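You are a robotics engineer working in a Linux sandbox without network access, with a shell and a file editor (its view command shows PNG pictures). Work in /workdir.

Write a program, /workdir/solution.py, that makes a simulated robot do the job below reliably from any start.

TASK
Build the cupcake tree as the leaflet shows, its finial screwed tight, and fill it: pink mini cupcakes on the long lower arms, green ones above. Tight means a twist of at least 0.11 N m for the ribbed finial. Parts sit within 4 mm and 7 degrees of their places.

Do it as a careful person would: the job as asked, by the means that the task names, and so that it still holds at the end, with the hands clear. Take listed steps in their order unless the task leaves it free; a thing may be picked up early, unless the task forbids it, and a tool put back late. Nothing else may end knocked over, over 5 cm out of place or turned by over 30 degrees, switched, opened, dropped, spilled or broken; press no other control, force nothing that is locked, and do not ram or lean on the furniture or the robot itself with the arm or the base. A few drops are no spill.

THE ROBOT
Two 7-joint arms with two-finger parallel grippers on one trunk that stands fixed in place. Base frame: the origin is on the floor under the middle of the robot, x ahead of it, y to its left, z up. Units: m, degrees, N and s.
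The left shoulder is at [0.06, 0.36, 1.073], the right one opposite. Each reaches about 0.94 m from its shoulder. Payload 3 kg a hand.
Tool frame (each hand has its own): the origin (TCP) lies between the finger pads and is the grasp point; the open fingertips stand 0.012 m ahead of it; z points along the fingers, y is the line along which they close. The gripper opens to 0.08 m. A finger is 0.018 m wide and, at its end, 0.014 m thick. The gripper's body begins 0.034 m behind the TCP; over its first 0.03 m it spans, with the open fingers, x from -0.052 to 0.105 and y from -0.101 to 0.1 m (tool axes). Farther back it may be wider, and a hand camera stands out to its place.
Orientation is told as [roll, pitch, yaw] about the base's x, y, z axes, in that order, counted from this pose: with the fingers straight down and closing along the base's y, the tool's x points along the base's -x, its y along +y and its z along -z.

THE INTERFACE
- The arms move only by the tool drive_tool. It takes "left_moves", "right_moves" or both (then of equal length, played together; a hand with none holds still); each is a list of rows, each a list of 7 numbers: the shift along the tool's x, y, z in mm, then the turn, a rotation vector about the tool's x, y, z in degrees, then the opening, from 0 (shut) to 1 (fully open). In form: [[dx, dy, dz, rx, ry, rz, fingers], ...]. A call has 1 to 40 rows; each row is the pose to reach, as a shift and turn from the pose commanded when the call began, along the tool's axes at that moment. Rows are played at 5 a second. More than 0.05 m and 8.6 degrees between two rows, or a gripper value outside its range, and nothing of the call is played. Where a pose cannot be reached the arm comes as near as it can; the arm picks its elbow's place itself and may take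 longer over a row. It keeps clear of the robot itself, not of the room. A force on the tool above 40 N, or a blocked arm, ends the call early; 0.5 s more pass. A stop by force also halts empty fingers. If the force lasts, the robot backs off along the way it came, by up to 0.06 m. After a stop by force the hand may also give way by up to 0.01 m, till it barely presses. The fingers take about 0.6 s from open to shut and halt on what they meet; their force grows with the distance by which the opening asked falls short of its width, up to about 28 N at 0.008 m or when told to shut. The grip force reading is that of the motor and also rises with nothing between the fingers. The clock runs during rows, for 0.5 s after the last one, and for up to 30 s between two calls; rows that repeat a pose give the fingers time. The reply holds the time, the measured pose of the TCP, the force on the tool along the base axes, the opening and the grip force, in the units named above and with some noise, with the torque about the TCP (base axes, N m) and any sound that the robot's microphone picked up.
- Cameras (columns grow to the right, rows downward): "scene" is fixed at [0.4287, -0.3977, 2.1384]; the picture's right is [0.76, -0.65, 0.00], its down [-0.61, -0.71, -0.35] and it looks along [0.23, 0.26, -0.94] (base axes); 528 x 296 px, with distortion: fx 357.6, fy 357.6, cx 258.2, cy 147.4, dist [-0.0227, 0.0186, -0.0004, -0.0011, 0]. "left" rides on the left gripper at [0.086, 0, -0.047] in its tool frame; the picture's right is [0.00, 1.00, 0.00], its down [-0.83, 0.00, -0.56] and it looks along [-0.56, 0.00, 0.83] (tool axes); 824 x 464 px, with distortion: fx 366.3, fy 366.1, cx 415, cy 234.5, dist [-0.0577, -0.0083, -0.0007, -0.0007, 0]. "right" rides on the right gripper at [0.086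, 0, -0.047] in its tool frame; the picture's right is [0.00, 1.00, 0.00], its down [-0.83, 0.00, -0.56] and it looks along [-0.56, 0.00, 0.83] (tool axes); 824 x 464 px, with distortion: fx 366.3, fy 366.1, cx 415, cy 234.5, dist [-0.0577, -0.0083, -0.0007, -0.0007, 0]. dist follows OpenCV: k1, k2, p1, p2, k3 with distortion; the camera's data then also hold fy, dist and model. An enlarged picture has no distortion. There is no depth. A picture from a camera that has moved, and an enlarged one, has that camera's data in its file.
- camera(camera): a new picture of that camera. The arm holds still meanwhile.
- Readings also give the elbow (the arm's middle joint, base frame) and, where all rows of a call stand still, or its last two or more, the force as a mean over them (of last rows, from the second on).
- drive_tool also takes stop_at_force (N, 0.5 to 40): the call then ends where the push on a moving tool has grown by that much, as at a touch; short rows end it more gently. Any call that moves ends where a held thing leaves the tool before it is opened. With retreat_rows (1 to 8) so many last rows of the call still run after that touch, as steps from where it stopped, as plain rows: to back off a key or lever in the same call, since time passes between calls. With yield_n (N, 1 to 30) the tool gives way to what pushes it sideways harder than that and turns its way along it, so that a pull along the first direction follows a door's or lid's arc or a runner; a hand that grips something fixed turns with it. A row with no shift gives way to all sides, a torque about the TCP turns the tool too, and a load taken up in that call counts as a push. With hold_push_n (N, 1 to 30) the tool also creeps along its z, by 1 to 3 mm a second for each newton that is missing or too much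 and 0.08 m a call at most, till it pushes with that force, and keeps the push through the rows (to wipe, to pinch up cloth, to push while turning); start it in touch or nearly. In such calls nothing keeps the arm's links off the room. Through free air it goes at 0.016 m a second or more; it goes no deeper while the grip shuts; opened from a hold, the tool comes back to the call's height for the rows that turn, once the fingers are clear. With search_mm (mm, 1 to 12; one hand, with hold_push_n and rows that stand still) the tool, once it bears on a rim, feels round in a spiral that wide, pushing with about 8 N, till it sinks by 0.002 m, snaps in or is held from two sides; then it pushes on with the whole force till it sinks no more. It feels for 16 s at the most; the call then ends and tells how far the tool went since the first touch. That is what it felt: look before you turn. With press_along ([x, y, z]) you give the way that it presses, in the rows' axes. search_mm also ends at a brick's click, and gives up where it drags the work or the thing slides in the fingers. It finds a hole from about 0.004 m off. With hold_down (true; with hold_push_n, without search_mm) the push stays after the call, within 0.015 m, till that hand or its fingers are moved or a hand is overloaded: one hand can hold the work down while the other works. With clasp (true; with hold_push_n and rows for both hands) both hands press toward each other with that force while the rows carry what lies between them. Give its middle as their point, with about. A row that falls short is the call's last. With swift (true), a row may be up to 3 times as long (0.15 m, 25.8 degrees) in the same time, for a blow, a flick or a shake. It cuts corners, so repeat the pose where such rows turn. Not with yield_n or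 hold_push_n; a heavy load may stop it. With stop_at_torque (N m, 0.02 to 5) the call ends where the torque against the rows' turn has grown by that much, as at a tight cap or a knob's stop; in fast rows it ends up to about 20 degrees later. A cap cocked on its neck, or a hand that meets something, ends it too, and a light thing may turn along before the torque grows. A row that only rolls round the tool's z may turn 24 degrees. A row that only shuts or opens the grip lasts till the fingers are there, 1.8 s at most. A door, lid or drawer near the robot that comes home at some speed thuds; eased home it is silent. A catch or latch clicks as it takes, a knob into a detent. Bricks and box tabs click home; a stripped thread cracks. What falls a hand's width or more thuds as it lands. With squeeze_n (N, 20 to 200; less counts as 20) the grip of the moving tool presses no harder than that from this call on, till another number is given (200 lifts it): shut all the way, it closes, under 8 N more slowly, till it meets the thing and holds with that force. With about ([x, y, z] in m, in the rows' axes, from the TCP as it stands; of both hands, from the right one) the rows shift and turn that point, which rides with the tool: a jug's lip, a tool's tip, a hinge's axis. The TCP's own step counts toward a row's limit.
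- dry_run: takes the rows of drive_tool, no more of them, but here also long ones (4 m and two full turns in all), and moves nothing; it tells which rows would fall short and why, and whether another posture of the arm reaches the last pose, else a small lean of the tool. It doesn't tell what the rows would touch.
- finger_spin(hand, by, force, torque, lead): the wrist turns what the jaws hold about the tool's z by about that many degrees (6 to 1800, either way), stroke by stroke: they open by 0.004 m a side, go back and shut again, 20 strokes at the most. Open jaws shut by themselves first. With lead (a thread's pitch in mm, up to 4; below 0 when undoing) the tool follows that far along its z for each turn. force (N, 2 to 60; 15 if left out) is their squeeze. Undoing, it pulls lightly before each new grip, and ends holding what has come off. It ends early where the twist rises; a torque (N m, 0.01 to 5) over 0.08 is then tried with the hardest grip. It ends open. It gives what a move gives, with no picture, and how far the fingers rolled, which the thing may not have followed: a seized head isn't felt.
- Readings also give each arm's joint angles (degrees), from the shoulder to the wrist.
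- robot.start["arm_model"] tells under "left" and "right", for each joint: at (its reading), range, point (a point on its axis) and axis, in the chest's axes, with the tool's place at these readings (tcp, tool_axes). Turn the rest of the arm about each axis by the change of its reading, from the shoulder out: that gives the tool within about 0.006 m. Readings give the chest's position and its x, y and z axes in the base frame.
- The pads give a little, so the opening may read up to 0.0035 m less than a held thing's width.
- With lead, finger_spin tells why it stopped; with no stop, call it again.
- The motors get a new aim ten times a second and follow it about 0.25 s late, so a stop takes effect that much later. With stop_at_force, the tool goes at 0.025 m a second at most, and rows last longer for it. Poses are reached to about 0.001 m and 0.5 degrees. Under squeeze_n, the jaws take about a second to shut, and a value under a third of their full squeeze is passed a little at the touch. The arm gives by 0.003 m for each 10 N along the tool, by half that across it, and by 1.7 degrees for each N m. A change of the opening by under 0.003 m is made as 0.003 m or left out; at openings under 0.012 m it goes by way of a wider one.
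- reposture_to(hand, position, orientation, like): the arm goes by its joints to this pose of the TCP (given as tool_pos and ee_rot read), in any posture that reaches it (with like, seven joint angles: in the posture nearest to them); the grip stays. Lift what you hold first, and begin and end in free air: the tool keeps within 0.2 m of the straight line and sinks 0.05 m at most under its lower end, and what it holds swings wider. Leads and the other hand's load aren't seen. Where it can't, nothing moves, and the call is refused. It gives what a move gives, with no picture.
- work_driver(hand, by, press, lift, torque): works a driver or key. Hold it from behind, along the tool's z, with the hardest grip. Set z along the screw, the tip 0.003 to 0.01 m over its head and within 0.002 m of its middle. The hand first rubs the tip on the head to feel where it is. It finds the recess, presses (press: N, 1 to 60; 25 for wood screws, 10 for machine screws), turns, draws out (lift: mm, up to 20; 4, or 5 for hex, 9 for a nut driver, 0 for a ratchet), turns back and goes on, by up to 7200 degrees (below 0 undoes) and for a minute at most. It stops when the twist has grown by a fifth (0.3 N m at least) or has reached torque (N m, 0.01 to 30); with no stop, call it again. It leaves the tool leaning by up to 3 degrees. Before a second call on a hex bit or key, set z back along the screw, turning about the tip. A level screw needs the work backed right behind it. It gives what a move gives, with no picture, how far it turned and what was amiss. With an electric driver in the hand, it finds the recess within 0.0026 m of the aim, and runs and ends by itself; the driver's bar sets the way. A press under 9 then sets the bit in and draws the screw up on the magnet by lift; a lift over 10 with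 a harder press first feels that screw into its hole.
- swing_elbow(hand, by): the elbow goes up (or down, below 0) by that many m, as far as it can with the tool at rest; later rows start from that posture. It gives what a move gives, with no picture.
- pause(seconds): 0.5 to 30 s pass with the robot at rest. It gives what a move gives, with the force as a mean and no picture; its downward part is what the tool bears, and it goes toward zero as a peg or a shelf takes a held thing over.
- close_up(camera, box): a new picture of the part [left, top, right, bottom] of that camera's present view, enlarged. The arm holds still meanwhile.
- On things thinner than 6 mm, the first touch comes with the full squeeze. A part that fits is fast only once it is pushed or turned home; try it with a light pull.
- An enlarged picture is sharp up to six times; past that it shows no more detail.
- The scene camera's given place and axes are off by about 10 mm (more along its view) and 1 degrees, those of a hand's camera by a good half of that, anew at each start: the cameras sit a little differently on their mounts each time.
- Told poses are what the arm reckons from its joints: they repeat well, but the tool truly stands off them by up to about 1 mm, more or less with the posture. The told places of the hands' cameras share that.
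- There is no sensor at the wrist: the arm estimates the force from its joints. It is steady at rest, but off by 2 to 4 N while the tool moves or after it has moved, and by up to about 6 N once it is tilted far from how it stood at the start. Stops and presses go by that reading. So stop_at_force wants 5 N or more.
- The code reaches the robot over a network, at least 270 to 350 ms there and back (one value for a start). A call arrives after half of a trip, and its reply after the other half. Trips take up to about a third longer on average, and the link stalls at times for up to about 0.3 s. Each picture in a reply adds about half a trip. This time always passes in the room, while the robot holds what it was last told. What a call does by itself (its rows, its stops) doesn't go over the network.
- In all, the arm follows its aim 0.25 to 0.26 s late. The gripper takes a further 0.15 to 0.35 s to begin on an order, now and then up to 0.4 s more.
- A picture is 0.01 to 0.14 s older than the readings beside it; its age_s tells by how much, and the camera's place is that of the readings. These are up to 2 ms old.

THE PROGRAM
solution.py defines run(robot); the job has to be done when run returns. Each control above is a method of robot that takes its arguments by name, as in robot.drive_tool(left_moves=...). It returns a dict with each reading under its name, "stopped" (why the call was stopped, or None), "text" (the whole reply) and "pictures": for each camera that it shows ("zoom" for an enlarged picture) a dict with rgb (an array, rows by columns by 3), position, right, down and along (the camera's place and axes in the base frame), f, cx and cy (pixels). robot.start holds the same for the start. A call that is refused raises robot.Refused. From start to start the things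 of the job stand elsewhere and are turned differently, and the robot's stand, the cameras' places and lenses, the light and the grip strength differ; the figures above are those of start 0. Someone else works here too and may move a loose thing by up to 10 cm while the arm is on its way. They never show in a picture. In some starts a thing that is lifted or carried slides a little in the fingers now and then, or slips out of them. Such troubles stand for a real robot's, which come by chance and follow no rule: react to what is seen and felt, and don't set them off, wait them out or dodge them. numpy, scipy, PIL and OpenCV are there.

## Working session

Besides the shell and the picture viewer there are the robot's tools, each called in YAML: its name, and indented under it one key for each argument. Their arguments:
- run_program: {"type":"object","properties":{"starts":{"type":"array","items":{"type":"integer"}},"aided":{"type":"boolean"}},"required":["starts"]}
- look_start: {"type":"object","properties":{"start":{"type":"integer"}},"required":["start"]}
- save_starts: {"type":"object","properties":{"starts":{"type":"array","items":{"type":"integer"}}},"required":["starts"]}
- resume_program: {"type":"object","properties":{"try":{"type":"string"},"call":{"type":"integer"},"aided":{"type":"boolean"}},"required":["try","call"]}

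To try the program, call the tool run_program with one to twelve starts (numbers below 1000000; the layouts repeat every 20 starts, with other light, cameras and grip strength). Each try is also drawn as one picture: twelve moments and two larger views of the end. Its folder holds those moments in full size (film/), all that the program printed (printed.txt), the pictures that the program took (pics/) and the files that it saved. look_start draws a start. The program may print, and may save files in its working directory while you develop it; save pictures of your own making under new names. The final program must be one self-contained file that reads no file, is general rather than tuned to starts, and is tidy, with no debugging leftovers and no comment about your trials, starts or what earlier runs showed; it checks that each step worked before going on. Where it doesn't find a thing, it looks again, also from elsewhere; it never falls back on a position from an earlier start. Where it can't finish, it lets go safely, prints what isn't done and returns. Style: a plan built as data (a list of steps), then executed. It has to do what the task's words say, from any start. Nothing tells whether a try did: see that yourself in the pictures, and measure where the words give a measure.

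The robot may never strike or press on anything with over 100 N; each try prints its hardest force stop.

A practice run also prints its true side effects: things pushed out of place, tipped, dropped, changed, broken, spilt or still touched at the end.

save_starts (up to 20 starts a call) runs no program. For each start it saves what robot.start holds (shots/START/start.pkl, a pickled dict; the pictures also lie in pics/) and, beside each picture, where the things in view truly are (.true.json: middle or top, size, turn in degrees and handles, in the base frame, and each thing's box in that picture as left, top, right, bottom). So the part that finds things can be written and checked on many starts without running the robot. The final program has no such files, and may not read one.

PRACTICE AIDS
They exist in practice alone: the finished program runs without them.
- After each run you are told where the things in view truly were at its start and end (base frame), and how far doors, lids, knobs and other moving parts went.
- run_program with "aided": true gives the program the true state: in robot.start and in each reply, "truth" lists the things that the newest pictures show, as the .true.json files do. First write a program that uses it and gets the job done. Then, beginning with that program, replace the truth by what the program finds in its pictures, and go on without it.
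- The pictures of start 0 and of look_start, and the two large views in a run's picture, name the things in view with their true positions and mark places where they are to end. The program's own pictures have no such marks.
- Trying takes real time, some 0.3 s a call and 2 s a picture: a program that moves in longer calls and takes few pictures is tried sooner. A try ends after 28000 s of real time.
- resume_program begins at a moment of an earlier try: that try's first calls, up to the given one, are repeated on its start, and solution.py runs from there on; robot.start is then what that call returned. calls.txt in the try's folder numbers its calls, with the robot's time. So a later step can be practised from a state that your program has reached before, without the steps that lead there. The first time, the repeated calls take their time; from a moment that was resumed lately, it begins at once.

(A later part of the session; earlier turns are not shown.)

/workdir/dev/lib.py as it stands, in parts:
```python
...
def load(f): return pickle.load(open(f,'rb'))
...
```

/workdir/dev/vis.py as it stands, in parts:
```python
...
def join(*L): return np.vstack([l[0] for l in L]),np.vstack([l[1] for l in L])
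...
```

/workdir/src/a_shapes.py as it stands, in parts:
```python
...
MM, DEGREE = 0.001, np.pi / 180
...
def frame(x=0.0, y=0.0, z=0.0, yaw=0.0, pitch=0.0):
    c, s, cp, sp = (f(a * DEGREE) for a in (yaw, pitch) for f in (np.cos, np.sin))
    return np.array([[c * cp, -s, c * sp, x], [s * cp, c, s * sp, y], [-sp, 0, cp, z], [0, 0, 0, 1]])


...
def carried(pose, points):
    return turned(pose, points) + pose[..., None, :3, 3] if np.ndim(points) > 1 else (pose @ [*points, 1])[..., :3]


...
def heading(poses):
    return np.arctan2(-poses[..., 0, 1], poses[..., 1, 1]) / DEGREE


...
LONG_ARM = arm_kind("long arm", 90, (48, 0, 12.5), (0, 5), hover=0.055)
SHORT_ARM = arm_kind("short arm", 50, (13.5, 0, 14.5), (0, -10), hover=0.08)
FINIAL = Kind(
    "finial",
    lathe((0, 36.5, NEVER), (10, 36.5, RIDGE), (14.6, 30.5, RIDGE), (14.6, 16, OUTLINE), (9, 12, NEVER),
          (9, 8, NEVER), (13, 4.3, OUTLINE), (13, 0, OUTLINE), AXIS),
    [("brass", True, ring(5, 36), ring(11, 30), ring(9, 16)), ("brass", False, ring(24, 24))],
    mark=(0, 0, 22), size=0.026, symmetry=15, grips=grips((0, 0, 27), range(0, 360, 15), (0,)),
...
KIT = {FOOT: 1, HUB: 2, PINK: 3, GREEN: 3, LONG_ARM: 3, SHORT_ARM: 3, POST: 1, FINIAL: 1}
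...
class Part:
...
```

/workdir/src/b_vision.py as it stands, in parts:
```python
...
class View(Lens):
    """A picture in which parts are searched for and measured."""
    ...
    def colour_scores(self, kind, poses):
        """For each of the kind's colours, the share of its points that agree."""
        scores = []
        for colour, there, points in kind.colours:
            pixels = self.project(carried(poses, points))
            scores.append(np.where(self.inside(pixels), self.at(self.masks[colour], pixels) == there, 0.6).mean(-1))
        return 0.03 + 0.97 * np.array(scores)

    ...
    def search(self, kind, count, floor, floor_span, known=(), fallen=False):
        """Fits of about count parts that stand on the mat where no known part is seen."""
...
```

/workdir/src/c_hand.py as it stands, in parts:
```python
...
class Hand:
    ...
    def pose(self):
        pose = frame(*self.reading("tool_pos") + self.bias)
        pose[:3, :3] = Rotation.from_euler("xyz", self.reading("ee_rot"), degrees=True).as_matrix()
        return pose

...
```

```bash
cd /workdir; cat src/e_job.py
```

```text
# ---------------------------------------------------------------- the job

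LOOKOUTS = [(0.66, 0.22, 1.05), (0.7, 0.34, 1.05), (0.72, 0.15, 1.06), (0.56, 0.3, 1.08)]  # x, |y|, z
LOOKOUT_PITCH = 12
TABLE_HEIGHT, TABLE_SPAN = 0.78, 0.15  # where the mat is looked for
# The hand's yaw and pitch, and where it has the target: ahead, aside and below
CALIBRATION_VIEWS = [(0, 0, 0.04, 0, 0.16), (0, 18, 0, 0, 0.09), (55, 0, 0.02, 0.04, 0.1), (0, -12, 0.03, -0.04, 0.09),
                     (-60, -8, -0.02, 0, 0.07), (-115, 8, 0.02, 0, 0.08), (-170, 0, -0.03, 0, 0.12)]
PART_SPANS = [spread(3, 3, 1, 1, 1, 4), spread(7, 7, 2, 1, 1, 8)]
GRIP_SPANS = [spread(0.6, 0.5, 5, 0.5, 6, 0.5), spread(4, 0.5, 8, 0.5, 10, 0.5), spread(10, 1, 14, 2, 25, 3)]
# Where a part is tried next if it does not go in: mm, mm and degrees from its seat
TRIES = [(0, 0, 0), (0, 0, 0), (1.4, 0, 3), (-1.4, 0, -3), (0, 1.4, -3), (0, -1.4, 3)]
FELT_HOME, SEEN_HOME = 0.0025, 0.006  # how near its seat a part must be felt, and be seen after that
SLIDE = 0.008  # how far a part may slide between the fingers without its showing
HOLDER_DEPTH = 0.03
SETBACKS_IN_A_ROW, MOVES_PER_STEP = 5, 12


class Job:
    def __init__(self, robot):
        self.hands = [Hand(robot, side) for side in ("left", "right")]
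        self.room = Room()
        self.kit = None  # the room as it was first seen

    # -- moving

    def travel(self, hand, pose):
        if gap(hand.aim, pose) > MM:
            hand.follow(self.room.route(hand, pose))

    def make_way(self, hand):
        for other in self.hands:
            if other is not hand:
                self.travel(other, other.home)

    def nearest_hand(self, point):
        hand = min(self.hands, key=lambda hand: norm(hand.shoulder - point))
        self.make_way(hand)
        return hand

    # -- looking

    def survey(self, floor_span=MM):
        """Finds the loose parts anew, from one place after another until the whole kit is accounted for."""
        found = [part for part in self.room.parts if part.seat]
        for x, y, z in LOOKOUTS:
            views = []
            for hand in sorted(self.hands, key=lambda hand: hand.sign * hand.aim[1, 3]):
                hand.opening = FULL_OPENING
                self.travel(hand, frame(x, y * hand.sign, z, pitch=LOOKOUT_PITCH))
                views.append(hand.view())
            if self.room.floor is None:
                fits = [fit for view in views for fit in view.search(HUB, 2, TABLE_HEIGHT, TABLE_SPAN)]
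                floors = [fit.pose[2, 3] for fit in fits if fit.edges > 0.7]
                if not floors:
                    continue
                self.room.floor = np.median(floors)
            found += take_stock(views, self.room.floor, floor_span, found)
            if len(found) == sum(KIT.values()):
                break
        self.room.parts = found

    def calibrate(self, hand, target):
        """Finds how the hand's camera sits, from views of one part. Gives the mat's height as it saw it."""
        self.make_way(hand)
        sightings, misfit = [], np.inf
        for yaw, pitch, ahead, aside, height in CALIBRATION_VIEWS:
            poses = raised(frame(*target.mark, yaw * hand.sign, pitch) @ frame(-ahead, -aside, height),
                           np.arange(0, 0.05, 0.01))
            poses = poses[self.room.margin(hand, poses) > 0.01]
            if not len(poses):
                continue
            self.travel(hand, poses[0])
            slack = 14 if len(sightings) < 3 else 7
            view = hand.close_up(target.mark, target.kind.size + slack * MM)
            fit = view.locate(target.kind, target.pose, spread(slack, slack, slack, 1.5, 1.5, 6))
            if fit.good:
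                sightings.append((view.told, inv(view.pose) @ fit.pose))
                hand.fix, target.pose, misfit = adjust_camera(sightings, target)
        if len(sightings) < 5 or misfit > 0.5 * MM:
            hand.fix = np.eye(4)
            raise Trouble(f"the {hand.side} camera's views of a {target.kind.name} do not agree")
        return target.mark[2] - target.kind.mark[2] - target.kind.rest

    def measure(self, hand, part, yaw=None):
        """Refines a part's pose: from where the hand is, or else from the side that the yaw gives."""
        kind = part.kind
        viewpoints = self.room.viewpoints(hand, part, heading(hand.aim) if yaw is None else yaw)
        for pose in ([hand.aim] if yaw is None else []) + viewpoints[:2]:
            self.travel(hand, pose)
            for _ in range(2):
                attempts = [(part.pose, span) for span in PART_SPANS] + ([] if part.seat else kind.tipped(part.pose))
                fit = hand.close_up(part.mark, kind.size + 0.004).best_fit(kind, attempts)
                if not fit.good:
                    break
                before, part.pose = part.mark, fit.pose
                if norm(part.mark - before) < 0.005:
                    return
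        raise Missing(part)

    def check(self, hand, part):
        """Makes sure, from where the hand is, that a part has not been moved."""
        fit = hand.view().locate(part.kind, part.pose, PART_SPANS[-1])
        if not fit.good or norm(carried(fit.pose, part.kind.mark) - part.mark) > SEEN_HOME:
            raise Missing(part)

    def check_neighbours(self, hand, part):
        """Makes sure that no cupcake has been put down beside the part."""
        view = hand.view()
        for kind in (PINK, GREEN):
            for fit in view.search(kind, 1, self.room.floor, MM, self.room.parts):
                stray = Part(kind, fit.pose)
                if norm(stray.mark - part.mark) < 0.1 and not any(map(stray.overlaps, self.room.parts)):
                    self.room.parts.append(stray)
                    raise Trouble(f"a {kind.name} has been moved")

    def inspect(self, hand, part, step, number, yaw=None):
        """Looks whether the part sits in that seat. One that sits askew counts as loose."""
        self.measure(hand, part, yaw)
        _, seat = self.room.seats(step)[number]
        if norm(part.mark - carried(seat, part.kind.mark)) < SEEN_HOME:
            part.seat = step.name, number

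    def inspect_empty_seats(self, step):
        for number in self.room.empty_seats(step):
            part = Part(step.kind, self.room.seats(step)[number][1])
            hand = self.nearest_hand(part.mark)
            self.room.parts.append(part)
            try:
                self.inspect(hand, part, step, number, hand.bearing(part.pose))
            except Missing:
                self.room.parts.remove(part)
            if not self.room.lacking(step.kind):
                break

    def measure_grip(self, hand):
        """Finds how the load sits between the jaws."""
        kind = hand.load.kind
        view = hand.close_up(carried(hand.pose @ inv(hand.grip), kind.mark), kind.size + 0.008)
        pose = view.told @ inv(CAMERA)
        fit = view.best_fit(kind.gripped(hand.grip), [(pose @ inv(hand.grip), span) for span in GRIP_SPANS], pose)
        if not fit.good:
            raise Trouble(f"the {kind.name} does not sit in the {hand.side} hand as it should")
        hand.grip = inv(fit.pose) @ pose

    def still_holds(self, hand):
        kind = hand.load.kind
        if not kind.soft:
            return hand.width > kind.width / 2
        return hand.view().colour_scores(kind, hand.pose @ inv(hand.grip))[0] > 0.4

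    # -- handling

    def pick(self, hand, part, grip, lift):
        """Picks the part up, unless a close look shows that another grip should be chosen."""
        kind, expected = part.kind, part.pose
        hand.opening = kind.opening
        self.travel(hand, part.pose @ raised(grip, kind.hover))
        self.check_neighbours(hand, part)
        self.measure(hand, part)
        if gap(expected, part.pose) > 0.008 and self.room.margin(hand, part.pose @ grip[None])[0] < TIGHT:
            return False
        over = part.pose @ raised(grip, kind.hover)
        if gap(hand.aim, over) > 0.012:
            self.travel(hand, over)
        hand.settle(part.pose @ raised(grip, kind.hover - 0.015))
        if hand.feel(part.pose @ grip, force=6 if kind.soft else 8):
            hand.go(over)
            raise Trouble(f"the {hand.side} hand met something over the {kind.name}")
        if kind.soft:
            hand.pinch(kind.width)
        else:
            hand.set_jaws(0.0)
        hand.load, hand.grip, part.seat = part, inv(part.pose) @ hand.pose, None
        if abs(hand.width - kind.width) > 0.003:
            self.release(hand)
            raise Trouble(f"the {hand.side} hand did not get hold of the {kind.name}")
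        hand.go(raised(hand.aim, lift), stride=0.012)
        if not self.still_holds(hand):
            raise Trouble(f"the {kind.name} did not come along with the {hand.side} hand")
        return True

    def release(self, hand):
        kind, hand.load = hand.load.kind, None
        hand.set_jaws(kind.opening)
        hand.go(raised(hand.aim, kind.hover))

    def lower(self, hand, seat, depth, stop):
        """Feels the load down along the seat's axis, and tells whether it got there."""
        def height():
            return (inv(seat) @ hand.pose @ inv(hand.grip))[2, 3]

        soft = hand.load.kind.soft
        goal = stop if stop or soft else -SLIDE
        for force in (6, 9, 12):
            before = height()
            touched = hand.feel(hand.aim @ inv(hand.grip) @ frame(z=goal - before) @ hand.grip, force)
            if height() < stop + FELT_HOME:
                return touched or goal == stop
            if soft or height() > min(before - MM, depth - 0.002):
                break
        return goal != stop and height() < SLIDE

    def insert(self, hand, seat, depth, stop=0.0):
        """Brings the load into a seat. Where it catches, it is lifted and tried a little aside."""
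        self.travel(hand, seat @ frame(z=depth + APPROACH) @ hand.grip)
        for x, y, yaw in TRIES:
            self.measure_grip(hand)
            aim = seat @ frame(x * MM, y * MM, 0, yaw)
            hand.settle(aim @ frame(z=depth + 0.004) @ hand.grip)
            if self.lower(hand, aim, depth, stop):
                return
            hand.go(aim @ frame(z=depth + APPROACH) @ hand.grip)
        raise Trouble(f"the {hand.load.kind.name} does not go in")

    def grip_for_shift(self, hand, part, site, grips):
        hand.opening = part.kind.opening
        margins = np.min([self.room.margin(hand, pose @ raised(grips, height), part)
                          for pose in (part.pose, site) for height in (0, part.kind.hover)], axis=0)
        preference = abs(wrapped(heading(site @ grips) - hand.bearing(site))) + 100 * abs(grips[:, 2, 0])
        best = np.argmax(np.minimum(margins, 0.03) - 2e-5 * preference)
        if margins[best] < 0:
            raise Trouble(f"no hand has room to move the {part.kind.name}")
        return grips[best]

    def fetch(self, part):
        """Stands a part that has got out of easy reach in its place in the kit."""
        site = frame(*self.kit.loose(part.kind)[0].pose[:2, 3], self.room.floor, heading(part.pose))
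        hand = self.nearest_hand(part.mark)
        if self.pick(hand, part, self.grip_for_shift(hand, part, site, part.kind.more_grips), part.kind.hover):
            self.insert(hand, site, HOLDER_DEPTH)
            part.pose = site
            self.release(hand)

    def empty_hands(self):
        """Puts back what a hand still holds."""
        for hand in self.hands:
            if hand.load and self.still_holds(hand):
                try:
                    self.insert(hand, hand.load.pose, HOLDER_DEPTH)
                except Trouble:
                    hand.feel(hand.load.pose @ hand.grip, force=6)
            if hand.load:
                self.release(hand)

    # -- steps

    def prepare(self):
        self.room = Room()
        self.survey(floor_span=0.01)
        floors = []
        for hand in self.hands:
            targets = self.room.loose(HUB) + self.room.loose(LONG_ARM)
            if not targets:
                raise Trouble("the kit is not to be seen")
            x, y, z = LOOKOUTS[0]
            floors.append(self.calibrate(hand, min(targets, key=lambda part: norm(part.mark - (x, y * hand.sign, z)))))
        self.room.floor = np.mean(floors)

    def note_kit(self):
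        lacking = [kind.name for kind in KIT if self.room.lacking(kind)]
        if lacking:
            raise Trouble("not to be found: " + ", ".join(lacking))
        self.kit = Room(self.room.floor, map(copy, self.room.parts))
        self.room.holders = np.vstack([carried(part.pose, ring(*part.kind.holder, 24) * MM)
                                       for part in self.room.parts if part.kind.holder])

    def place_foot(self, step):
        foot, = self.room.loose(FOOT)
        hand = self.nearest_hand(foot.mark)
        self.measure(hand, foot, hand.bearing(foot.pose))
        foot.pose, site = choose_site(self.room, self.hands, foot)
        if self.pick(hand, foot, self.grip_for_shift(hand, foot, site, FOOT.grips), lift=0.015):
            hand.go(raised(site @ hand.grip, 0.015), stride=0.012)
            foot.pose = site
            hand.go(site @ hand.grip, stride=0.005)
            self.release(hand)
            self.measure(hand, foot)
            foot.seat = step.name, 0

    def place_next(self, step):
        kind = step.kind
        move = next_move(self.room, self.hands, step, kind.grips)
        if move.margin < MM and kind.more_grips is not None:
            if step.screw:
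                return self.fetch(move.part)
            move = max(move, next_move(self.room, self.hands, step, kind.more_grips), key=lambda move: move.margin)
        margin, hand, part, number, turn, grip = move
        if margin < -0.003:
            raise Trouble(f"no hand has room to place a {kind.name}")
        part.pose = part.pose @ turn
        self.make_way(hand)
        base, seat = self.room.seats(step)[number]
        hand.opening = kind.opening
        self.measure(hand, base, heading(seat @ grip))
        _, seat = self.room.seats(step)[number]
        if not self.pick(hand, part, grip, kind.hover):
            return None
        if base.kind is FOOT:
            self.travel(hand, seat @ frame(z=step.depth + APPROACH) @ hand.grip)
            self.check(hand, base)
        self.insert(hand, seat, step.depth, step.stop)
        tight = not step.screw or any(hand.tighten() for _ in range(5))
        part.pose = seat
        self.release(hand)
        if not tight:
            raise Trouble(f"the {kind.name} does not get tight")
        return self.inspect(hand, part, step, number)

    def to_do(self, step):
        return len(self.room.empty_seats(step)) if step.base else 1 - len(self.room.placed(step.name))

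    def do(self, step):
        if self.room.lacking(step.kind) and not step.screw:
            self.inspect_empty_seats(step)
        if len(self.room.loose(step.kind)) < self.to_do(step):
            raise Trouble(f"a {step.kind.name} is not to be found")
        for _ in range(MOVES_PER_STEP):
            if not self.to_do(step):
                return
            (self.place_next if step.base else self.place_foot)(step)
        raise Trouble(f"a {step.kind.name} does not stay in its place")

    def work(self):
        self.empty_hands()
        if not self.kit:
            self.prepare()
        self.survey()
        if not self.kit:
            self.note_kit()
        for step in PLAN:
            self.do(step)

    def progress(self):
        return sum(bool(part.seat) for part in self.room.parts)

    def finish(self):
        self.empty_hands()
        for hand in self.hands:
            self.travel(hand, hand.home)


def run(robot):
    job = Job(robot)
    setbacks = []  # how far the job had got at each
    while setbacks.count(job.progress()) < SETBACKS_IN_A_ROW:
        try:
            job.work()
            break
        except (Trouble, robot.Refused) as trouble:
            print("Setback:", trouble)
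            if isinstance(trouble, Missing) and trouble.part.kind is FOOT:
                trouble.part.seat = None
            setbacks.append(job.progress())
    try:
        job.finish()
    except (Trouble, robot.Refused) as trouble:
        print("The hands could not be drawn back:", trouble)
    undone = list(dropwhile(lambda step: not job.to_do(step), PLAN))
    print("Not done: " + ", ".join(step.name for step in undone) if undone else "The tree is built and filled.")
```

```bash
cd /workdir; cat dev/harness.py dev/build.py dev/t12.py dev/drop.py dev/ed.py dev/lib.py
```

```text
"""dev tail: logs fits, keeps pictures and job states. Appended to the source by dev/build.py"""
import pickle as _pk, os as _os, time as _time, traceback as _tb
np.set_printoptions(precision=2,suppress=True,linewidth=200)
_KINDS={k.name:k for k in KIT}
Kind.__reduce__=lambda k:(_kind,(k.name,))
def _kind(n): return _KINDS[n]
class _P(_pk.Pickler):
    def persistent_id(s,o):
        if isinstance(o,Kind): return ('kind',o.name)
        if isinstance(o,_Robot): return ('robot',)
        if isinstance(o,type) and o in(Hand,Room,Part,Job): return ('class',o.__name__)
class _U(_pk.Unpickler):
    def persistent_load(s,p): return _KINDS[p[1]] if p[0]=='kind' else _R if p[0]=='robot' else globals()[p[1]]
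_R=None; _N=[0]; _T0=_time.time()
TRUE={'foot':('cupcake tree foot',(0,0,.02)),'post':('six-sided post',(0,0,.104)),'hub':('arm hub',(0,0,.04)),'long arm':('long cup arm',(.055,0,-.0017)),'short arm':('short cup arm',(.035,0,-.0017)),
 'pink cupcake':('pink mini cupcake',(0,0,.0243)),'green cupcake':('green mini cupcake',(0,0,.0243)),'finial':('finial',(0,0,.018))}
class _Robot:
    def __init__(s,r,n=0): s.r=r; s.start=r.start; s.Refused=r.Refused; s.n=n; s.truth=[]; s.seen=[]; s.pic=None; s.t=0; s.lastread=n
    def __getattr__(s,name):
        def f(**k):
            r=getattr(s.r,name)(**k); s.n+=1
            if isinstance(r.get('truth'),list):
                s.truth=r['truth']
                if r.get('pictures'):
                    new=[t for t in s.truth if not any(t['name']==o['name'] and norm(np.subtract(t['centre'],o['centre']))<0.006 for o in s.seen)]
                    if new and s.n>6: print('  #%d truth new:'%s.n,[(t['name'],t['centre'],t['yaw'],t['tilt']) for t in new if t['centre'][2]<0.8 or t['tilt']>3]) if any(t['centre'][2]<0.8 or t['tilt']>3 for t in new) else None
                    s.seen+=new
            if r.get('pictures'): s.pic=list(r['pictures'].values())[0]
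            if 'left_tool_pos' in r: s.t=r['time_s']; s.lastread=s.n
            if r['stopped'] or name=='finger_spin':
                h='left' if 'left_moves' in k or k.get('hand')=='left' else 'right'
                print('  #%d %s F'%(s.n,name),r[h+'_force'],'w',r[h+'_gripper_width'],' | '.join(l for l in r['text'].split('\n') if not l.startswith(('left','right','chest','time_s','truth')))[:300 if name=='finger_spin' else 110])
            elif 'sound' in r['text'] or 'hear' in r['text']: print('  #%d'%s.n,[l for l in r['text'].split('\n') if 'sound' in l or 'hear' in l])
            return r
        return f
def _err(kind,pose):
    name,c=TRUE[kind.name]; c=carried(pose,np.array(c)); T=[t for t in _R.truth if name in t['name']]
    if not T: return ''
    t=min(T,key=lambda t:norm(c-t['centre']))
    return 'err %s yaw %.1f (true tilt %s)'%((c-t['centre'])*1000,wrapped(heading(pose)-t['yaw']-0,60 if kind.name in('foot','post') else kind.symmetry),t['tilt'])
_locate=View.locate; _search=View.search; _quiet=[0]
def _s(s,*a,**k):
    _quiet[0]+=1
    try: return _search(s,*a,**k)
    finally: _quiet[0]-=1
def _l(s,kind,guess,span,pivot=None):
    f=_locate(s,kind,guess,span,pivot)
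    if not _quiet[0]:
        name='%03d_%s'%(_R.n,kind.name.split()[0]); name+='x'*len([x for x in _os.listdir('.') if x.startswith(name) and x.endswith('jpg')]); d=inv(pivot if pivot is not None else guess@frame(*kind.mark)); d=step_of(d@f.pose@inv(guess)@inv(d))/spread(1,1,1,1,1,1)
        print('  #%d %s%s e%.2f c%.2f moved'%(_R.n,kind.name,' held' if pivot is not None else '',f.edges,f.colours),d.round(1),_err(kind,f.pose),'' if f.good else 'BAD')
        im=np.clip(s.image,0,255).astype(np.uint8); e=kind.edges[kind.edges[:,2]>=kind.sunk-1e-6]
        e=s.showing(e,f.pose); px,ac=s.trace(e,f.pose)
        if len(px):
            t,ok=s.nearest_edges(px,ac,3); tol=max(1.0,0.25*MM*s.scale(carried(f.pose,kind.mark)))
            for p,q,o in zip(px,t,ok):
                if abs(p).max()<2000: cv2.circle(im,(int(p[0]*16),int(p[1]*16)),20,(0,255,0) if o>.3 and norm(p-q)<tol else (255,0,0),-1,cv2.LINE_AA,4)
        cv2.imwrite(name+'.jpg',im[...,::-1])
        _pk.dump(dict(pic=_R.pic,fix=inv(s.told)@s.pose,white=s.white,kind=kind.name,guess=guess,span=span,pivot=pivot,truth=_R.truth,fit=f.pose),open(name+'.pkl','wb'))
    return f
View.locate=_l; View.search=_s
_vinit=View.__init__
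def _vi(s,p,fix,white): _vinit(s,p,fix,white); s.white=white
View.__init__=_vi
def _wrap(cls,name,before=None,after=None):
    f=getattr(cls,name)
    def g(s,*a,**k):
        if before: before(s,*a,**k)
        r=f(s,*a,**k)
        if after: after(s,r,*a,**k)
        return r
    setattr(cls,name,g)
def _state(job,step):
    print('== %s call %d t %.0f'%(step.name,_R.lastread,_R.t),flush=True)
    _P(open('state%d.pk'%_R.lastread,'wb')).dump(job)
_wrap(Job,'place_next',_state); _wrap(Job,'place_foot',_state)
def _stock(job,r,*a,**k):
    print('  survey floor %.4f'%(job.room.floor or 0),len(job.room.parts),[(p.kind.name[:3],*(p.pose[:3,3]*1000).round().astype(int).tolist(),round(heading(p.pose))) for p in job.room.parts if not p.seat])
_wrap(Job,'survey',None,_stock)
_wrap(Job,'calibrate',None,lambda j,r,h,t:print('  fix',h.side,step_of(h.fix)/spread(1,1,1,1,1,1),'target',t.mark*1000,'floor %.4f'%r))
_wrap(Job,'pick',lambda j,h,p,g,*a,**k:print('  pick',h.side,p.kind.name,p.pose[:3,3]*1000,'yaw %.0f lean %.0f'%(heading(p.pose@g),-np.degrees(np.arcsin(g[2,0])))),lambda j,r,h,*a,**k:print('  holds w %.4f f %s'%(h.width,h.reading('gripper_force')),'J',h.reading('joint angles').round()))
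_wrap(Hand,'feel',None,lambda h,r,pose,force:print('  #%d feel %d N'%(_R.n,force),r,'off',(h.pose[:3,3]-pose[:3,3])*1000,'F',h.reading('force'),'J7 %.0f model %.0f'%(h.reading('joint angles')[6],h.roll(h.pose)-45)))
_adj=adjust_camera
def adjust_camera(s,p):
    r=_adj(s,p); print('     misfit %.2f'%(r[2]*1000),step_of(r[0])/spread(1,1,1,1,1,1)); return r
_run=run; _Job=Job
def run(robot):
    global _R,Job
    _R=_Robot(robot,RESUME[1] if RESUME else 0)
    if RESUME:
        job=_U(open('/workdir/runs/%s/state%d.pk'%RESUME,'rb')).load(); _sv=_Job.survey
        def _once(s,*a,**k): _Job.survey=_sv
        _Job.survey=_once
        _Job.__init__=lambda s,r:s.__dict__.update(job.__dict__)
    if STOP: del PLAN[STOP:]
    import sys; out=sys.stdout; sys.stdout=open('log.txt','w',buffering=1)
    try: _run(_R)
    except Exception: print(_tb.format_exc()[-900:])
    sys.stdout=out; print(''.join(l[:200].rstrip()+'\n' for l in open('log.txt') if l.startswith(('Setback','Not','Trace')) or 'Error' in l)[:900],end='')
    print('calls',_R.n,'time',_R.t,'cpu %.0f wall %.0f'%(_time.process_time(),_time.time()-_T0))
import sys,glob
src=''.join(open(f).read() for f in sorted(glob.glob('/workdir/src/?_*.py')))
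a=sys.argv[1:]
if a and a[0]=='final': open('/workdir/solution.py','w').write(src); print(len(src.split('\n')),'lines'); sys.exit()
res=(a[0],int(a[1])) if len(a)>1 else None
open('/workdir/solution.py','w').write(src+'\n\nRESUME=%r; STOP=%r\n'%(res,None)+open('/workdir/dev/harness.py').read())
# survey on the pictures after the drops
from lib import *
import os
TRUE={'foot':('cupcake tree foot',(0,0,.02)),'post':('six-sided post',(0,0,.104)),'hub':('arm hub',(0,0,.04)),'long arm':('long cup arm',(.055,0,-.0017)),'short arm':('short cup arm',(.035,0,-.0017)),
 'pink cupcake':('pink mini cupcake',(0,0,.0243)),'green cupcake':('green mini cupcake',(0,0,.0243)),'finial':('finial',(0,0,.018))}
for run in sys.argv[1:]:
    D=[load(f) for f in sorted(glob.glob('../runs/%s/*look.pkl'%run))]; T={}
    for d in D:
        for t in d['truth']: T[tuple(t['centre'])]=t
    found=[]; t0=time.time()
    for i in range(0,len(D),2):
        found+=take_stock([View(d['pic'],d['fix'],d['white']) for d in D[i:i+2]],D[0]['floor'],MM,found)
        if len(found)==17: break
    print(run,'lookouts',i//2+1,len(found),'%.0f s'%(time.time()-t0))
    for p in found:
        n,c=TRUE[p.kind.name]; c=carried(p.pose,np.array(c)); C=[t for t in T.values() if n in t['name']]
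        if not C: continue
        t=min(C,key=lambda t:norm(c-t['centre'])); tilt=np.degrees(np.arccos(p.pose[2,2]))
        if t['tilt']>2 or tilt>3 or norm(c-t['centre'])>.004: print('  ',p.kind.name,t['centre'],(c-t['centre'])*1000,'tilt %.0f true %d'%(tilt,t['tilt']),'yaw %.0f true %d'%(heading(p.pose),t['yaw']))
# fault injection: every part is let go during its first lift
_H=float(_os.environ.get('H',0))
def run(robot):
    global _R
    _R=_Robot(robot); import sys; out=sys.stdout; sys.stdout=open('log.txt','w',buffering=1)
    try:
        job=Job(_R); job.prepare(); job.survey(); g=np.random.default_rng(int(robot.start['pictures']['left']['rgb'].sum()))
        for kind in(LONG_ARM,SHORT_ARM,PINK,GREEN,FINIAL,HUB,POST):
            for part in job.room.loose(kind):
                hand=job.hands[0] if part.mark[1]>0.08 else job.hands[1]; job.make_way(hand); hand.opening=kind.opening
                m=np.min([job.room.margin(hand,raised(part.pose@kind.grips,h))-1e-4*abs(kind.grips[:,2,0])*57 for h in(0,kind.hover)],axis=0)
                grip=kind.grips[np.argmax(np.minimum(m,.012)-1e-5*abs(hand.roll(part.pose@kind.grips)))]
                try: job.pick(hand,part,grip,0.002)
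                except Trouble as t: print('Setback',t); hand.load=None; hand.set_jaws(kind.opening); hand.go(raised(hand.aim,kind.hover)); continue
                k=int(g.integers(1,4)); o=[hand.opening/.08]*k+[(kind.width+.006)/.08]*(6-k)
                v=(TOOL[:3,:3]@hand.aim[:3,:3].T@UP)*11
                hand.readings=_R.drive_tool(**{hand.side+'_moves':[[*(v*(i+1)).tolist(),0,0,0,o[i]] for i in range(6)]}); hand.aim=hand.pose; hand.load=None; hand.opening=kind.width+.006
                hand.set_jaws(kind.opening); hand.go(raised(hand.aim,.03)); hand.view()
                T=[t for t in _R.truth if TRUE[kind.name][0] in t['name']]; c=carried(part.pose,np.array(TRUE[kind.name][1]))
                if T:
                    t=min(T,key=lambda t:norm(c-t['centre'])); print('Not',kind.name[:5],k,((t['centre']-c)*1000).round().astype(int),t['tilt'],'#%d'%_R.n)
        for x,y,z in LOOKOUTS:
            for hand in sorted(job.hands,key=lambda hand:hand.sign*hand.aim[1,3]):
                hand.opening=FULL_OPENING; job.travel(hand,frame(x,y*hand.sign,z,pitch=LOOKOUT_PITCH)); hand.view()
                _pk.dump(dict(pic=_R.pic,fix=hand.fix,white=hand.white,truth=_R.truth,floor=job.room.floor),open('%03d_look.pkl'%_R.n,'wb'))
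    except Exception: print(_tb.format_exc()[-900:])
    sys.stdout=out; print(' | '.join(l[:200].rstrip().replace('Not ','') for l in open('log.txt') if l.startswith(('Setback','Not','Trace')) or 'Error' in l)[:900])
def sub(f,a,b):
    f='/workdir/src/'+{'a':'a_shapes.py','b':'b_vision.py','c':'c_hand.py','d':'d_room.py','e':'e_job.py'}.get(f,'../dev/'+f)
    s=open(f).read(); assert s.count(a)==1,(f,a,s.count(a)); open(f,'w').write(s.replace(a,b))
def between(f,a,b,new):
    f='/workdir/src/'+{'a':'a_shapes.py','b':'b_vision.py','c':'c_hand.py','d':'d_room.py','e':'e_job.py'}.get(f,'../dev/'+f)
    s=open(f).read(); assert s.count(a)==1,(f,a,s.count(a)); i=s.index(a); j=s.index(b,i) if b else len(s); open(f,'w').write(s[:i]+new+s[j:])
import sys,glob,pickle,time
def source(parts='abcdef'):
    return ''.join(open(f).read() for f in sorted(glob.glob('/workdir/src/?_*.py')) if f.split('/')[-1][0] in parts)
exec(compile(source('abcdef'),'solution','exec'))
np.set_printoptions(precision=2,suppress=True,linewidth=170)
def overlay(v,kind,pose,im=None,edges=None):
    im=np.clip(v.image,0,255).astype(np.uint8).copy() if im is None else im
    e=kind.edges[kind.edges[:,2]>=kind.sunk-1e-6] if edges is None else edges
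    e=v.showing(e,pose); px,ac=v.trace(e,pose); t,ok=v.nearest_edges(px,ac,3)
    tol=max(1.0,0.25*MM*v.scale(carried(pose,kind.mark)))
    for p,q,o in zip(px,t,ok):
        if abs(p).max()<2000: cv2.circle(im,(int(p[0]*16),int(p[1]*16)),18,(0,255,0) if o>0.3 and norm(p-q)<tol else (255,0,0),-1,cv2.LINE_AA,4)
    return im
def kit():
    P=[Part(FOOT,frame(.795,-.05,.75,0)),Part(POST,frame(.855,-.21,.754,30)),Part(HUB,frame(.655,-.19,.75,30)),Part(HUB,frame(.743,-.19,.75,30)),Part(FINIAL,frame(.8,-.31,.75))]
    for y in(-.272,-.347,-.422): P+=[Part(PINK,frame(.655,y,.75)),Part(GREEN,frame(.73,y,.75))]
    for y in(.052,.16,.268): P+=[Part(SHORT_ARM,frame(.655,y,.78)),Part(LONG_ARM,frame(.655,y+.054,.78))]
    return P
def load(f): return pickle.load(open(f,'rb'))
def classes(v):
    C=dict(mat=(60,80,140),pale=(255,255,255),pink=(255,0,255),green=(0,255,0),wood=(120,70,30),paper=(255,0,0),brass=(255,220,0))
    im=np.zeros(v.image.shape,np.uint8)
    for k,m in v.masks.items(): im[m]=C[k]
    return im
```

```bash
cd /workdir/dev; cat > t13.py <<'E'
from lib import *
TRUE={'long arm':('long cup arm',(.055,0,-.0017)),'short arm':('short cup arm',(.035,0,-.0017))}
for run in sys.argv[1:]:
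    D=[load(f) for f in sorted(glob.glob('../runs/%s/*look.pkl'%run))]; T={}
    for d in D:
        for t in d['truth']: T[tuple(t['centre'])]=t
    print(run,[(t['name'][:5],t['centre'],t['yaw'],t['tilt']) for t in T.values() if 'cup arm' in t['name']])
    for i,d in enumerate(D[:4]):
        v=View(d['pic'],d['fix'],d['white'])
        for kind in (LONG_ARM,SHORT_ARM):
          for fallen in (False,True):
            t0=time.time(); out=[]
            for f in v.search(kind,3,*((d['floor']-.012,.02) if fallen else (d['floor'],MM)),(),fallen):
                n,c=TRUE[kind.name]; c=carried(f.pose,np.array(c)); C=[t for t in T.values() if n in t['name']]
                t=min(C,key=lambda t:norm(c-t['centre'])); tilt=np.degrees(np.arccos(f.pose[2,2]))
                out.append('e%.2f c%.2f d%.0f t%.0f/%d'%(f.edges,f.colours,norm(c-t['centre'])*1000,tilt,t['tilt']))
            if out: print('  ',i,kind.name[:5],'F' if fallen else 'U','%.1fs'%(time.time()-t0),' | '.join(out))
E
python3 t13.py 021_start1 021_start2 021_start3 021_start4
```

```text
021_start1 [('long ', [0.71, 0.322, 0.778], 0.0, 0), ('long ', [0.712, 0.215, 0.784], 0.0, 10), ('long ', [0.71, 0.106, 0.778], 1.0, 0), ('short', [0.692, 0.268, 0.787], 0.0, 10), ('short', [0.693, 0.16, 0.784], 0.0, 18), ('short', [0.691, 0.052, 0.783], 0.0, 5)]
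   0 long  U 0.8s e0.74 c1.00 d2 t0/0 | e0.63 c0.68 d22 t0/0 | e0.35 c0.59 d23 t0/10
   0 long  F 4.0s e0.71 c0.93 d23 t0/0 | e0.58 c0.63 d35 t0/0 | e0.47 c0.63 d33 t18/10
   0 short U 1.2s e0.45 c0.87 d5 t0/18 | e0.73 c0.97 d3 t0/5 | e0.36 c0.50 d36 t0/5
   0 short F 5.7s e0.68 c0.97 d7 t0/5
   1 long  U 0.8s e0.62 c0.97 d3 t0/0 | e0.64 c0.97 d3 t0/0 | e0.66 c1.00 d5 t0/10 | e0.66 c1.00 d5 t0/10 | e0.41 c0.54 d24 t0/0
   1 long  F 3.4s e0.62 c0.97 d7 t0/0 | e0.65 c1.00 d33 t14/0 | e0.74 c1.00 d21 t0/10 | e0.51 c0.66 d33 t0/0 | e0.58 c0.66 d23 t16/0
   1 short U 1.3s e0.67 c1.00 d8 t0/10 | e0.45 c0.97 d10 t0/18 | e0.73 c0.95 d6 t0/5 | e0.61 c0.97 d64 t0/10
   1 short F 5.2s e0.80 c1.00 d4 t9/10 | e0.69 c1.00 d17 t13/18 | e0.55 c0.97 d22 t0/5 | e0.39 c0.63 d141 t0/5 | e0.60 c0.97 d65 t0/5
   2 long  U 0.7s e0.86 c1.00 d3 t0/0 | e0.86 c0.97 d2 t0/0 | e0.56 c0.97 d7 t0/10 | e0.44 c0.66 d23 t0/0 | e0.61 c0.97 d7 t0/10
   2 long  F 2.7s e0.61 c0.97 d13 t0/10 | e0.89 c1.00 d3 t0/0 | e0.61 c0.97 d17 t0/0 | e0.61 c0.60 d20 t15/0 | e0.45 c0.54 d37 t0/0
   2 short U 1.3s e0.60 c1.00 d6 t0/5 | e0.66 c1.00 d10 t0/10 | e0.49 c0.97 d8 t0/18 | e0.54 c0.64 d65 t0/18
   2 short F 3.9s e0.67 c0.97 d9 t0/10 | e0.55 c0.97 d26 t0/18 | e0.67 c0.96 d3 t0/5 | e0.59 c0.83 d65 t0/18 | e0.36 c0.61 d164 t6/5
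   3 long  F 1.4s e0.36 c0.51 d409 t24/0
   3 short U 0.4s e0.71 c0.69 d3 t0/5
   3 short F 1.3s e0.65 c0.71 d28 t0/5 | e0.37 c0.61 d142 t0/5
021_start2 [('long ', [0.712, 0.323, 0.784], 0.0, 9), ('long ', [0.711, 0.214, 0.784], 0.0, 8), ('long ', [0.711, 0.106, 0.784], 0.0, 9), ('short', [0.69, 0.268, 0.778], 0.0, 0), ('short', [0.69, 0.159, 0.778], -1.0, 0), ('short', [0.691, 0.052, 0.785], 0.0, 6)]
   0 long  U 0.8s e0.63 c0.93 d7 t0/9 | e0.50 c0.57 d37 t0/9
   0 long  F 3.2s e0.66 c0.89 d13 t0/9 | e0.54 c0.70 d25 t0/9 | e0.47 c0.59 d41 t0/8
   0 short U 1.2s e0.66 c0.93 d1 t0/0 | e0.65 c1.00 d7 t0/6 | e0.48 c0.63 d69 t0/0
   0 short F 5.4s e0.76 c0.93 d6 t0/0 | e0.69 c1.00 d2 t0/6
   1 long  U 0.8s e0.72 c1.00 d6 t0/8 | e0.55 c0.97 d5 t0/9 | e0.55 c0.97 d6 t0/9 | e0.67 c0.64 d26 t0/9 | e0.62 c0.52 d26 t0/8
   1 long  F 3.2s e0.55 c0.97 d8 t0/9 | e0.60 c0.97 d22 t0/9 | e0.74 c1.00 d19 t0/8 | e0.67 c0.62 d25 t0/9 | e0.69 c0.60 d28 t0/8
   1 short U 1.3s e0.44 c1.00 d2 t0/0 | e0.73 c1.00 d1 t0/0 | e0.65 c0.97 d9 t0/6 | e0.35 c0.58 d123 t0/6
   1 short F 5.4s e0.62 c1.00 d6 t0/0 | e0.76 c0.97 d4 t5/6 | e0.49 c1.00 d9 t0/0
   2 long  U 0.7s e0.67 c0.91 d8 t0/9 | e0.64 c0.97 d5 t0/8 | e0.71 c1.00 d5 t0/9 | e0.43 c0.51 d43 t0/9 | e0.69 c0.63 d24 t0/9
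   2 long  F 3.1s e0.59 c0.97 d16 t0/8 | e0.76 c1.00 d14 t0/9 | e0.76 c0.97 d2 t6/9 | e0.55 c0.62 d36 t0/9 | e0.45 c0.70 d58 t0/9
   2 short U 1.2s e0.59 c1.00 d10 t0/6 | e0.83 c1.00 d1 t0/0 | e0.81 c0.97 d1 t0/0
   2 short F 5.0s e0.69 c1.00 d8 t5/6 | e0.82 c1.00 d2 t0/0 | e0.79 c0.97 d1 t0/0 | e0.39 c0.63 d120 t11/6
   3 long  U 0.3s e0.44 c0.60 d35 t0/9
   3 long  F 0.8s e0.54 c0.60 d34 t6/9
   3 short U 0.4s e0.55 c0.72 d9 t0/6
   3 short F 1.8s e0.55 c0.78 d34 t0/6
021_start3 [('long ', [0.71, 0.323, 0.778], 1.0, 0), ('long ', [0.711, 0.215, 0.784], 0.0, 9), ('long ', [0.711, 0.103, 0.788], 1.0, 15), ('short', [0.69, 0.267, 0.778], 0.0, 0), ('short', [0.713, 0.162, 0.771], -7.0, 50), ('short', [0.69, 0.051, 0.778], -1.0, 0)]
   0 long  U 0.9s e0.40 c0.63 d24 t0/9 | e0.55 c0.63 d37 t0/15 | e0.44 c0.88 d33 t0/15
   0 long  F 4.3s e0.62 c0.72 d51 t11/15 | e0.55 c0.63 d38 t0/15
   0 short U 1.2s e0.72 c0.97 d1 t0/0 | e0.40 c0.69 d11 t0/50
   0 short F 4.7s e0.73 c0.97 d0 t0/0 | e0.44 c0.69 d7 t0/50 | e0.46 c0.56 d413 t10/0
   1 long  U 1.0s e0.67 c1.00 d5 t0/9 | e0.47 c0.84 d11 t0/15 | e0.63 c1.00 d2 t0/0 | e0.58 c0.54 d26 t0/9 | e0.53 c0.50 d23 t0/0
   1 long  F 3.8s e0.58 c0.97 d15 t0/0 | e0.76 c1.00 d24 t0/9 | e0.51 c0.95 d28 t0/15 | e0.55 c0.60 d26 t0/0 | e0.36 c0.55 d54 t14/9
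   1 short U 1.1s e0.55 c1.00 d3 t0/0 | e0.47 c0.79 d63 t0/50 | e0.77 c0.97 d2 t0/0 | e0.60 c0.83 d68 t0/0 | e0.47 c0.93 d63 t0/50
   1 short F 5.4s e0.74 c0.97 d6 t2/0 | e0.62 c1.00 d8 t0/0 | e0.59 c0.95 d7 t34/50 | e0.44 c0.55 d387 t0/0 | e0.43 c0.61 d167 t0/0
   2 long  U 1.2s e0.79 c1.00 d2 t0/0 | e0.62 c0.93 d5 t0/9 | e0.55 c0.92 d12 t0/15 | e0.66 c0.54 d26 t0/0
   2 long  F 3.9s e0.69 c1.00 d13 t0/0 | e0.78 c0.97 d9 t13/15 | e0.66 c1.00 d40 t15/9 | e0.67 c0.62 d38 t0/0 | e0.66 c0.60 d27 t5/0
   2 short U 1.3s e0.77 c1.00 d2 t0/0 | e0.74 c1.00 d2 t0/0 | e0.56 c0.61 d56 t0/50
   2 short F 5.8s e0.77 c1.00 d3 t0/0 | e0.72 c1.00 d1 t0/0 | e0.79 c0.86 d3 t50/50 | e0.37 c0.61 d170 t6/0
   3 long  U 0.3s e0.57 c0.57 d36 t0/15
   3 long  F 0.8s e0.55 c0.54 d34 t0/15
   3 short U 0.6s e0.78 c0.86 d1 t0/0
   3 short F 2.7s e0.77 c0.86 d1 t0/0 | e0.36 c0.64 d140 t0/0
021_start4 [('long ', [0.711, 0.323, 0.784], 0.0, 9), ('long ', [0.71, 0.214, 0.778], 0.0, 0), ('long ', [0.711, 0.105, 0.784], 0.0, 9), ('short', [0.69, 0.268, 0.778], 0.0, 0), ('short', [0.69, 0.16, 0.778], 0.0, 0), ('short', [0.69, 0.052, 0.778], 0.0, 0)]
   0 long  U 0.7s e0.62 c0.89 d9 t0/9 | e0.56 c0.67 d22 t0/9 | e0.49 c0.56 d33 t0/0
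   0 long  F 4.2s e0.62 c0.93 d45 t0/9 | e0.54 c0.67 d24 t0/9 | e0.51 c0.59 d39 t0/0
   0 short U 1.3s e0.67 c1.00 d2 t0/0 | e0.68 c0.88 d2 t0/0 | e0.38 c0.69 d39 t0/0
   0 short F 6.0s e0.67 c1.00 d2 t0/0 | e0.63 c0.86 d11 t0/0 | e0.44 c0.55 d46 t18/0 | e0.44 c0.56 d153 t0/0 | e0.36 c0.66 d42 t56/0
   1 long  U 0.8s e0.62 c1.00 d3 t0/0 | e0.55 c0.97 d6 t0/9 | e0.53 c0.97 d6 t0/9 | e0.65 c0.54 d26 t0/0 | e0.65 c0.54 d24 t0/0
   1 long  F 3.3s e0.66 c1.00 d7 t0/0 | e0.63 c0.97 d25 t0/9 | e0.68 c0.97 d26 t3/9 | e0.46 c0.60 d29 t0/0 | e0.42 c0.60 d35 t0/0
   1 short U 1.2s e0.76 c1.00 d2 t0/0 | e0.75 c0.97 d2 t0/0 | e0.78 c1.00 d2 t0/0
   1 short F 5.6s e0.58 c1.00 d4 t0/0 | e0.68 c1.00 d9 t0/0 | e0.69 c0.97 d4 t0/0 | e0.37 c0.60 d167 t0/0
   2 long  U 0.8s e0.65 c0.93 d7 t0/9 | e0.58 c0.97 d2 t0/0 | e0.77 c1.00 d5 t0/9 | e0.54 c0.54 d38 t0/9 | e0.63 c0.58 d39 t0/9
   2 long  F 5.2s e0.65 c0.97 d41 t0/9 | e0.77 c1.00 d16 t0/9 | e0.63 c0.62 d37 t0/9 | e0.45 c0.67 d23 t0/0 | e0.56 c0.55 d65 t0/9
   2 short U 1.2s e0.80 c1.00 d2 t0/0 | e0.71 c1.00 d2 t0/0 | e0.68 c0.82 d65 t0/0 | e0.77 c0.97 d2 t0/0
   2 short F 4.9s e0.89 c1.00 d2 t0/0 | e0.72 c1.00 d3 t0/0 | e0.64 c0.97 d8 t0/0 | e0.41 c0.63 d127 t11/0
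   3 short U 0.4s e0.56 c0.62 d3 t0/0
   3 short F 1.9s e0.37 c0.63 d152 t0/0 | e0.69 c0.62 d7 t0/0
```

```bash
cd /workdir/dev; cat > t14.py <<'E'
# one arm unknown, all others known: which candidate wins under the rating over all views?
from lib import *
TRUE={'foot':('cupcake tree foot',(0,0,.02)),'post':('six-sided post',(0,0,.104)),'hub':('arm hub',(0,0,.04)),'long arm':('long cup arm',(.055,0,-.0017)),'short arm':('short cup arm',(.035,0,-.0017)),
 'pink cupcake':('pink mini cupcake',(0,0,.0243)),'green cupcake':('green mini cupcake',(0,0,.0243)),'finial':('finial',(0,0,.018))}
def truth_parts(D):
    T={}
    for d in D:
        for t in d['truth']: T[tuple(t['centre'])]=t
    P=[]
    for t in T.values():
        for k in KIT:
            n,c=TRUE[k.name]
            if n in t['name']: P.append((Part(k,frame(*t['centre'],t['yaw'],t['tilt'] if k.tilts else 0)@frame(*-np.array(c))),t))
    if not any(p.kind is FINIAL for p,_ in P): P.append((Part(FINIAL,frame(.8,-.31,.75)),dict(tilt=0)))
    return P
if __name__=='__main__':
  for run in sys.argv[1:]:
    D=[load(f) for f in sorted(glob.glob('../runs/%s/*look.pkl'%run))]; P=truth_parts(D)
    V=[View(d['pic'],d['fix'],d['white']) for d in D]; fl=D[0]['floor']
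    for p,t in P:
        if p.kind.tilts and t['tilt']>8:
            known=[q for q,_ in P if q is not p]; t0=time.time(); C=[]
            for i,v in enumerate(V):
                for fallen in(False,True):
                    for f in v.search(p.kind,0,*((fl-.012,.02) if fallen else (fl,MM)),known,fallen):
                        a=sum(w.colour_scores(p.kind,f.pose).prod() for w in V)
                        C.append((a,'v%d%s e%.2f c%.2f d%.0f tilt%.0f yaw%.0f'%(i,'UF'[fallen],f.edges,f.colours,1000*norm(carried(f.pose,p.kind.mark)-p.mark),np.degrees(np.arccos(f.pose[2,2])),heading(f.pose))))
            print(run,p.kind.name,t['tilt'],'true agreement %.2f'%sum(w.colour_scores(p.kind,p.pose).prod() for w in V),'%.0fs'%(time.time()-t0))
            for a,s in sorted(C)[::-1][:5]: print('     %.2f'%a,s)
E
python3 t14.py 021_start1 021_start3
```

```text
021_start1 long arm 10 true agreement 4.12 12s
     6.62 v4F e0.81 c1.00 d111 tilt0 yaw1
     6.46 v2U e0.87 c0.97 d111 tilt0 yaw0
     6.10 v6F e0.76 c0.97 d113 tilt0 yaw1
     4.05 v6U e0.76 c1.00 d104 tilt0 yaw-1
     4.01 v1F e0.61 c0.97 d103 tilt0 yaw0
021_start1 short arm 10 true agreement 3.71 17s
     5.79 v2F e0.83 c0.97 d113 tilt16 yaw0
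     3.51 v1U e0.44 c0.95 d111 tilt0 yaw3
     3.01 v1U e0.67 c1.00 d5 tilt0 yaw-2
     2.91 v6U e0.64 c1.00 d6 tilt0 yaw1
     2.77 v2U e0.61 c1.00 d223 tilt0 yaw2
021_start1 short arm 18 true agreement 4.22 18s
     6.45 v5F e0.80 c0.97 d107 tilt5 yaw2
     6.10 v1F e0.77 c1.00 d4 tilt16 yaw1
     4.90 v4U e0.79 c1.00 d112 tilt0 yaw0
     3.76 v4F e0.75 c1.00 d112 tilt0 yaw0
     3.04 v6U e0.68 c1.00 d105 tilt0 yaw1
021_start3 long arm 9 true agreement 4.87 15s
     4.67 v5F e0.82 c0.89 d2 tilt8 yaw-2
     4.13 v1U e0.62 c1.00 d109 tilt0 yaw1
     4.13 v1F e0.64 c1.00 d108 tilt0 yaw1
     3.35 v1U e0.69 c1.00 d2 tilt0 yaw1
     2.42 v4U e0.66 c1.00 d1 tilt0 yaw-2
021_start3 long arm 15 true agreement 6.02 15s
     3.36 v1U e0.69 c1.00 d112 tilt0 yaw1
     2.64 v1F e0.61 c0.97 d23 tilt12 yaw5
     2.43 v7U e0.44 c0.92 d9 tilt0 yaw-62
     2.41 v4U e0.66 c1.00 d112 tilt0 yaw-1
     2.10 v1F e0.69 c1.00 d225 tilt9 yaw2
021_start3 short arm 50 true agreement 2.75 17s
     7.44 v4U e0.68 c1.00 d116 tilt0 yaw-1
     7.37 v2F e0.73 c1.00 d116 tilt0 yaw-2
     7.36 v0F e0.72 c0.97 d117 tilt0 yaw-0
     7.36 v5U e0.74 c0.97 d116 tilt0 yaw-1
     7.28 v0U e0.72 c0.97 d116 tilt0 yaw-0
```

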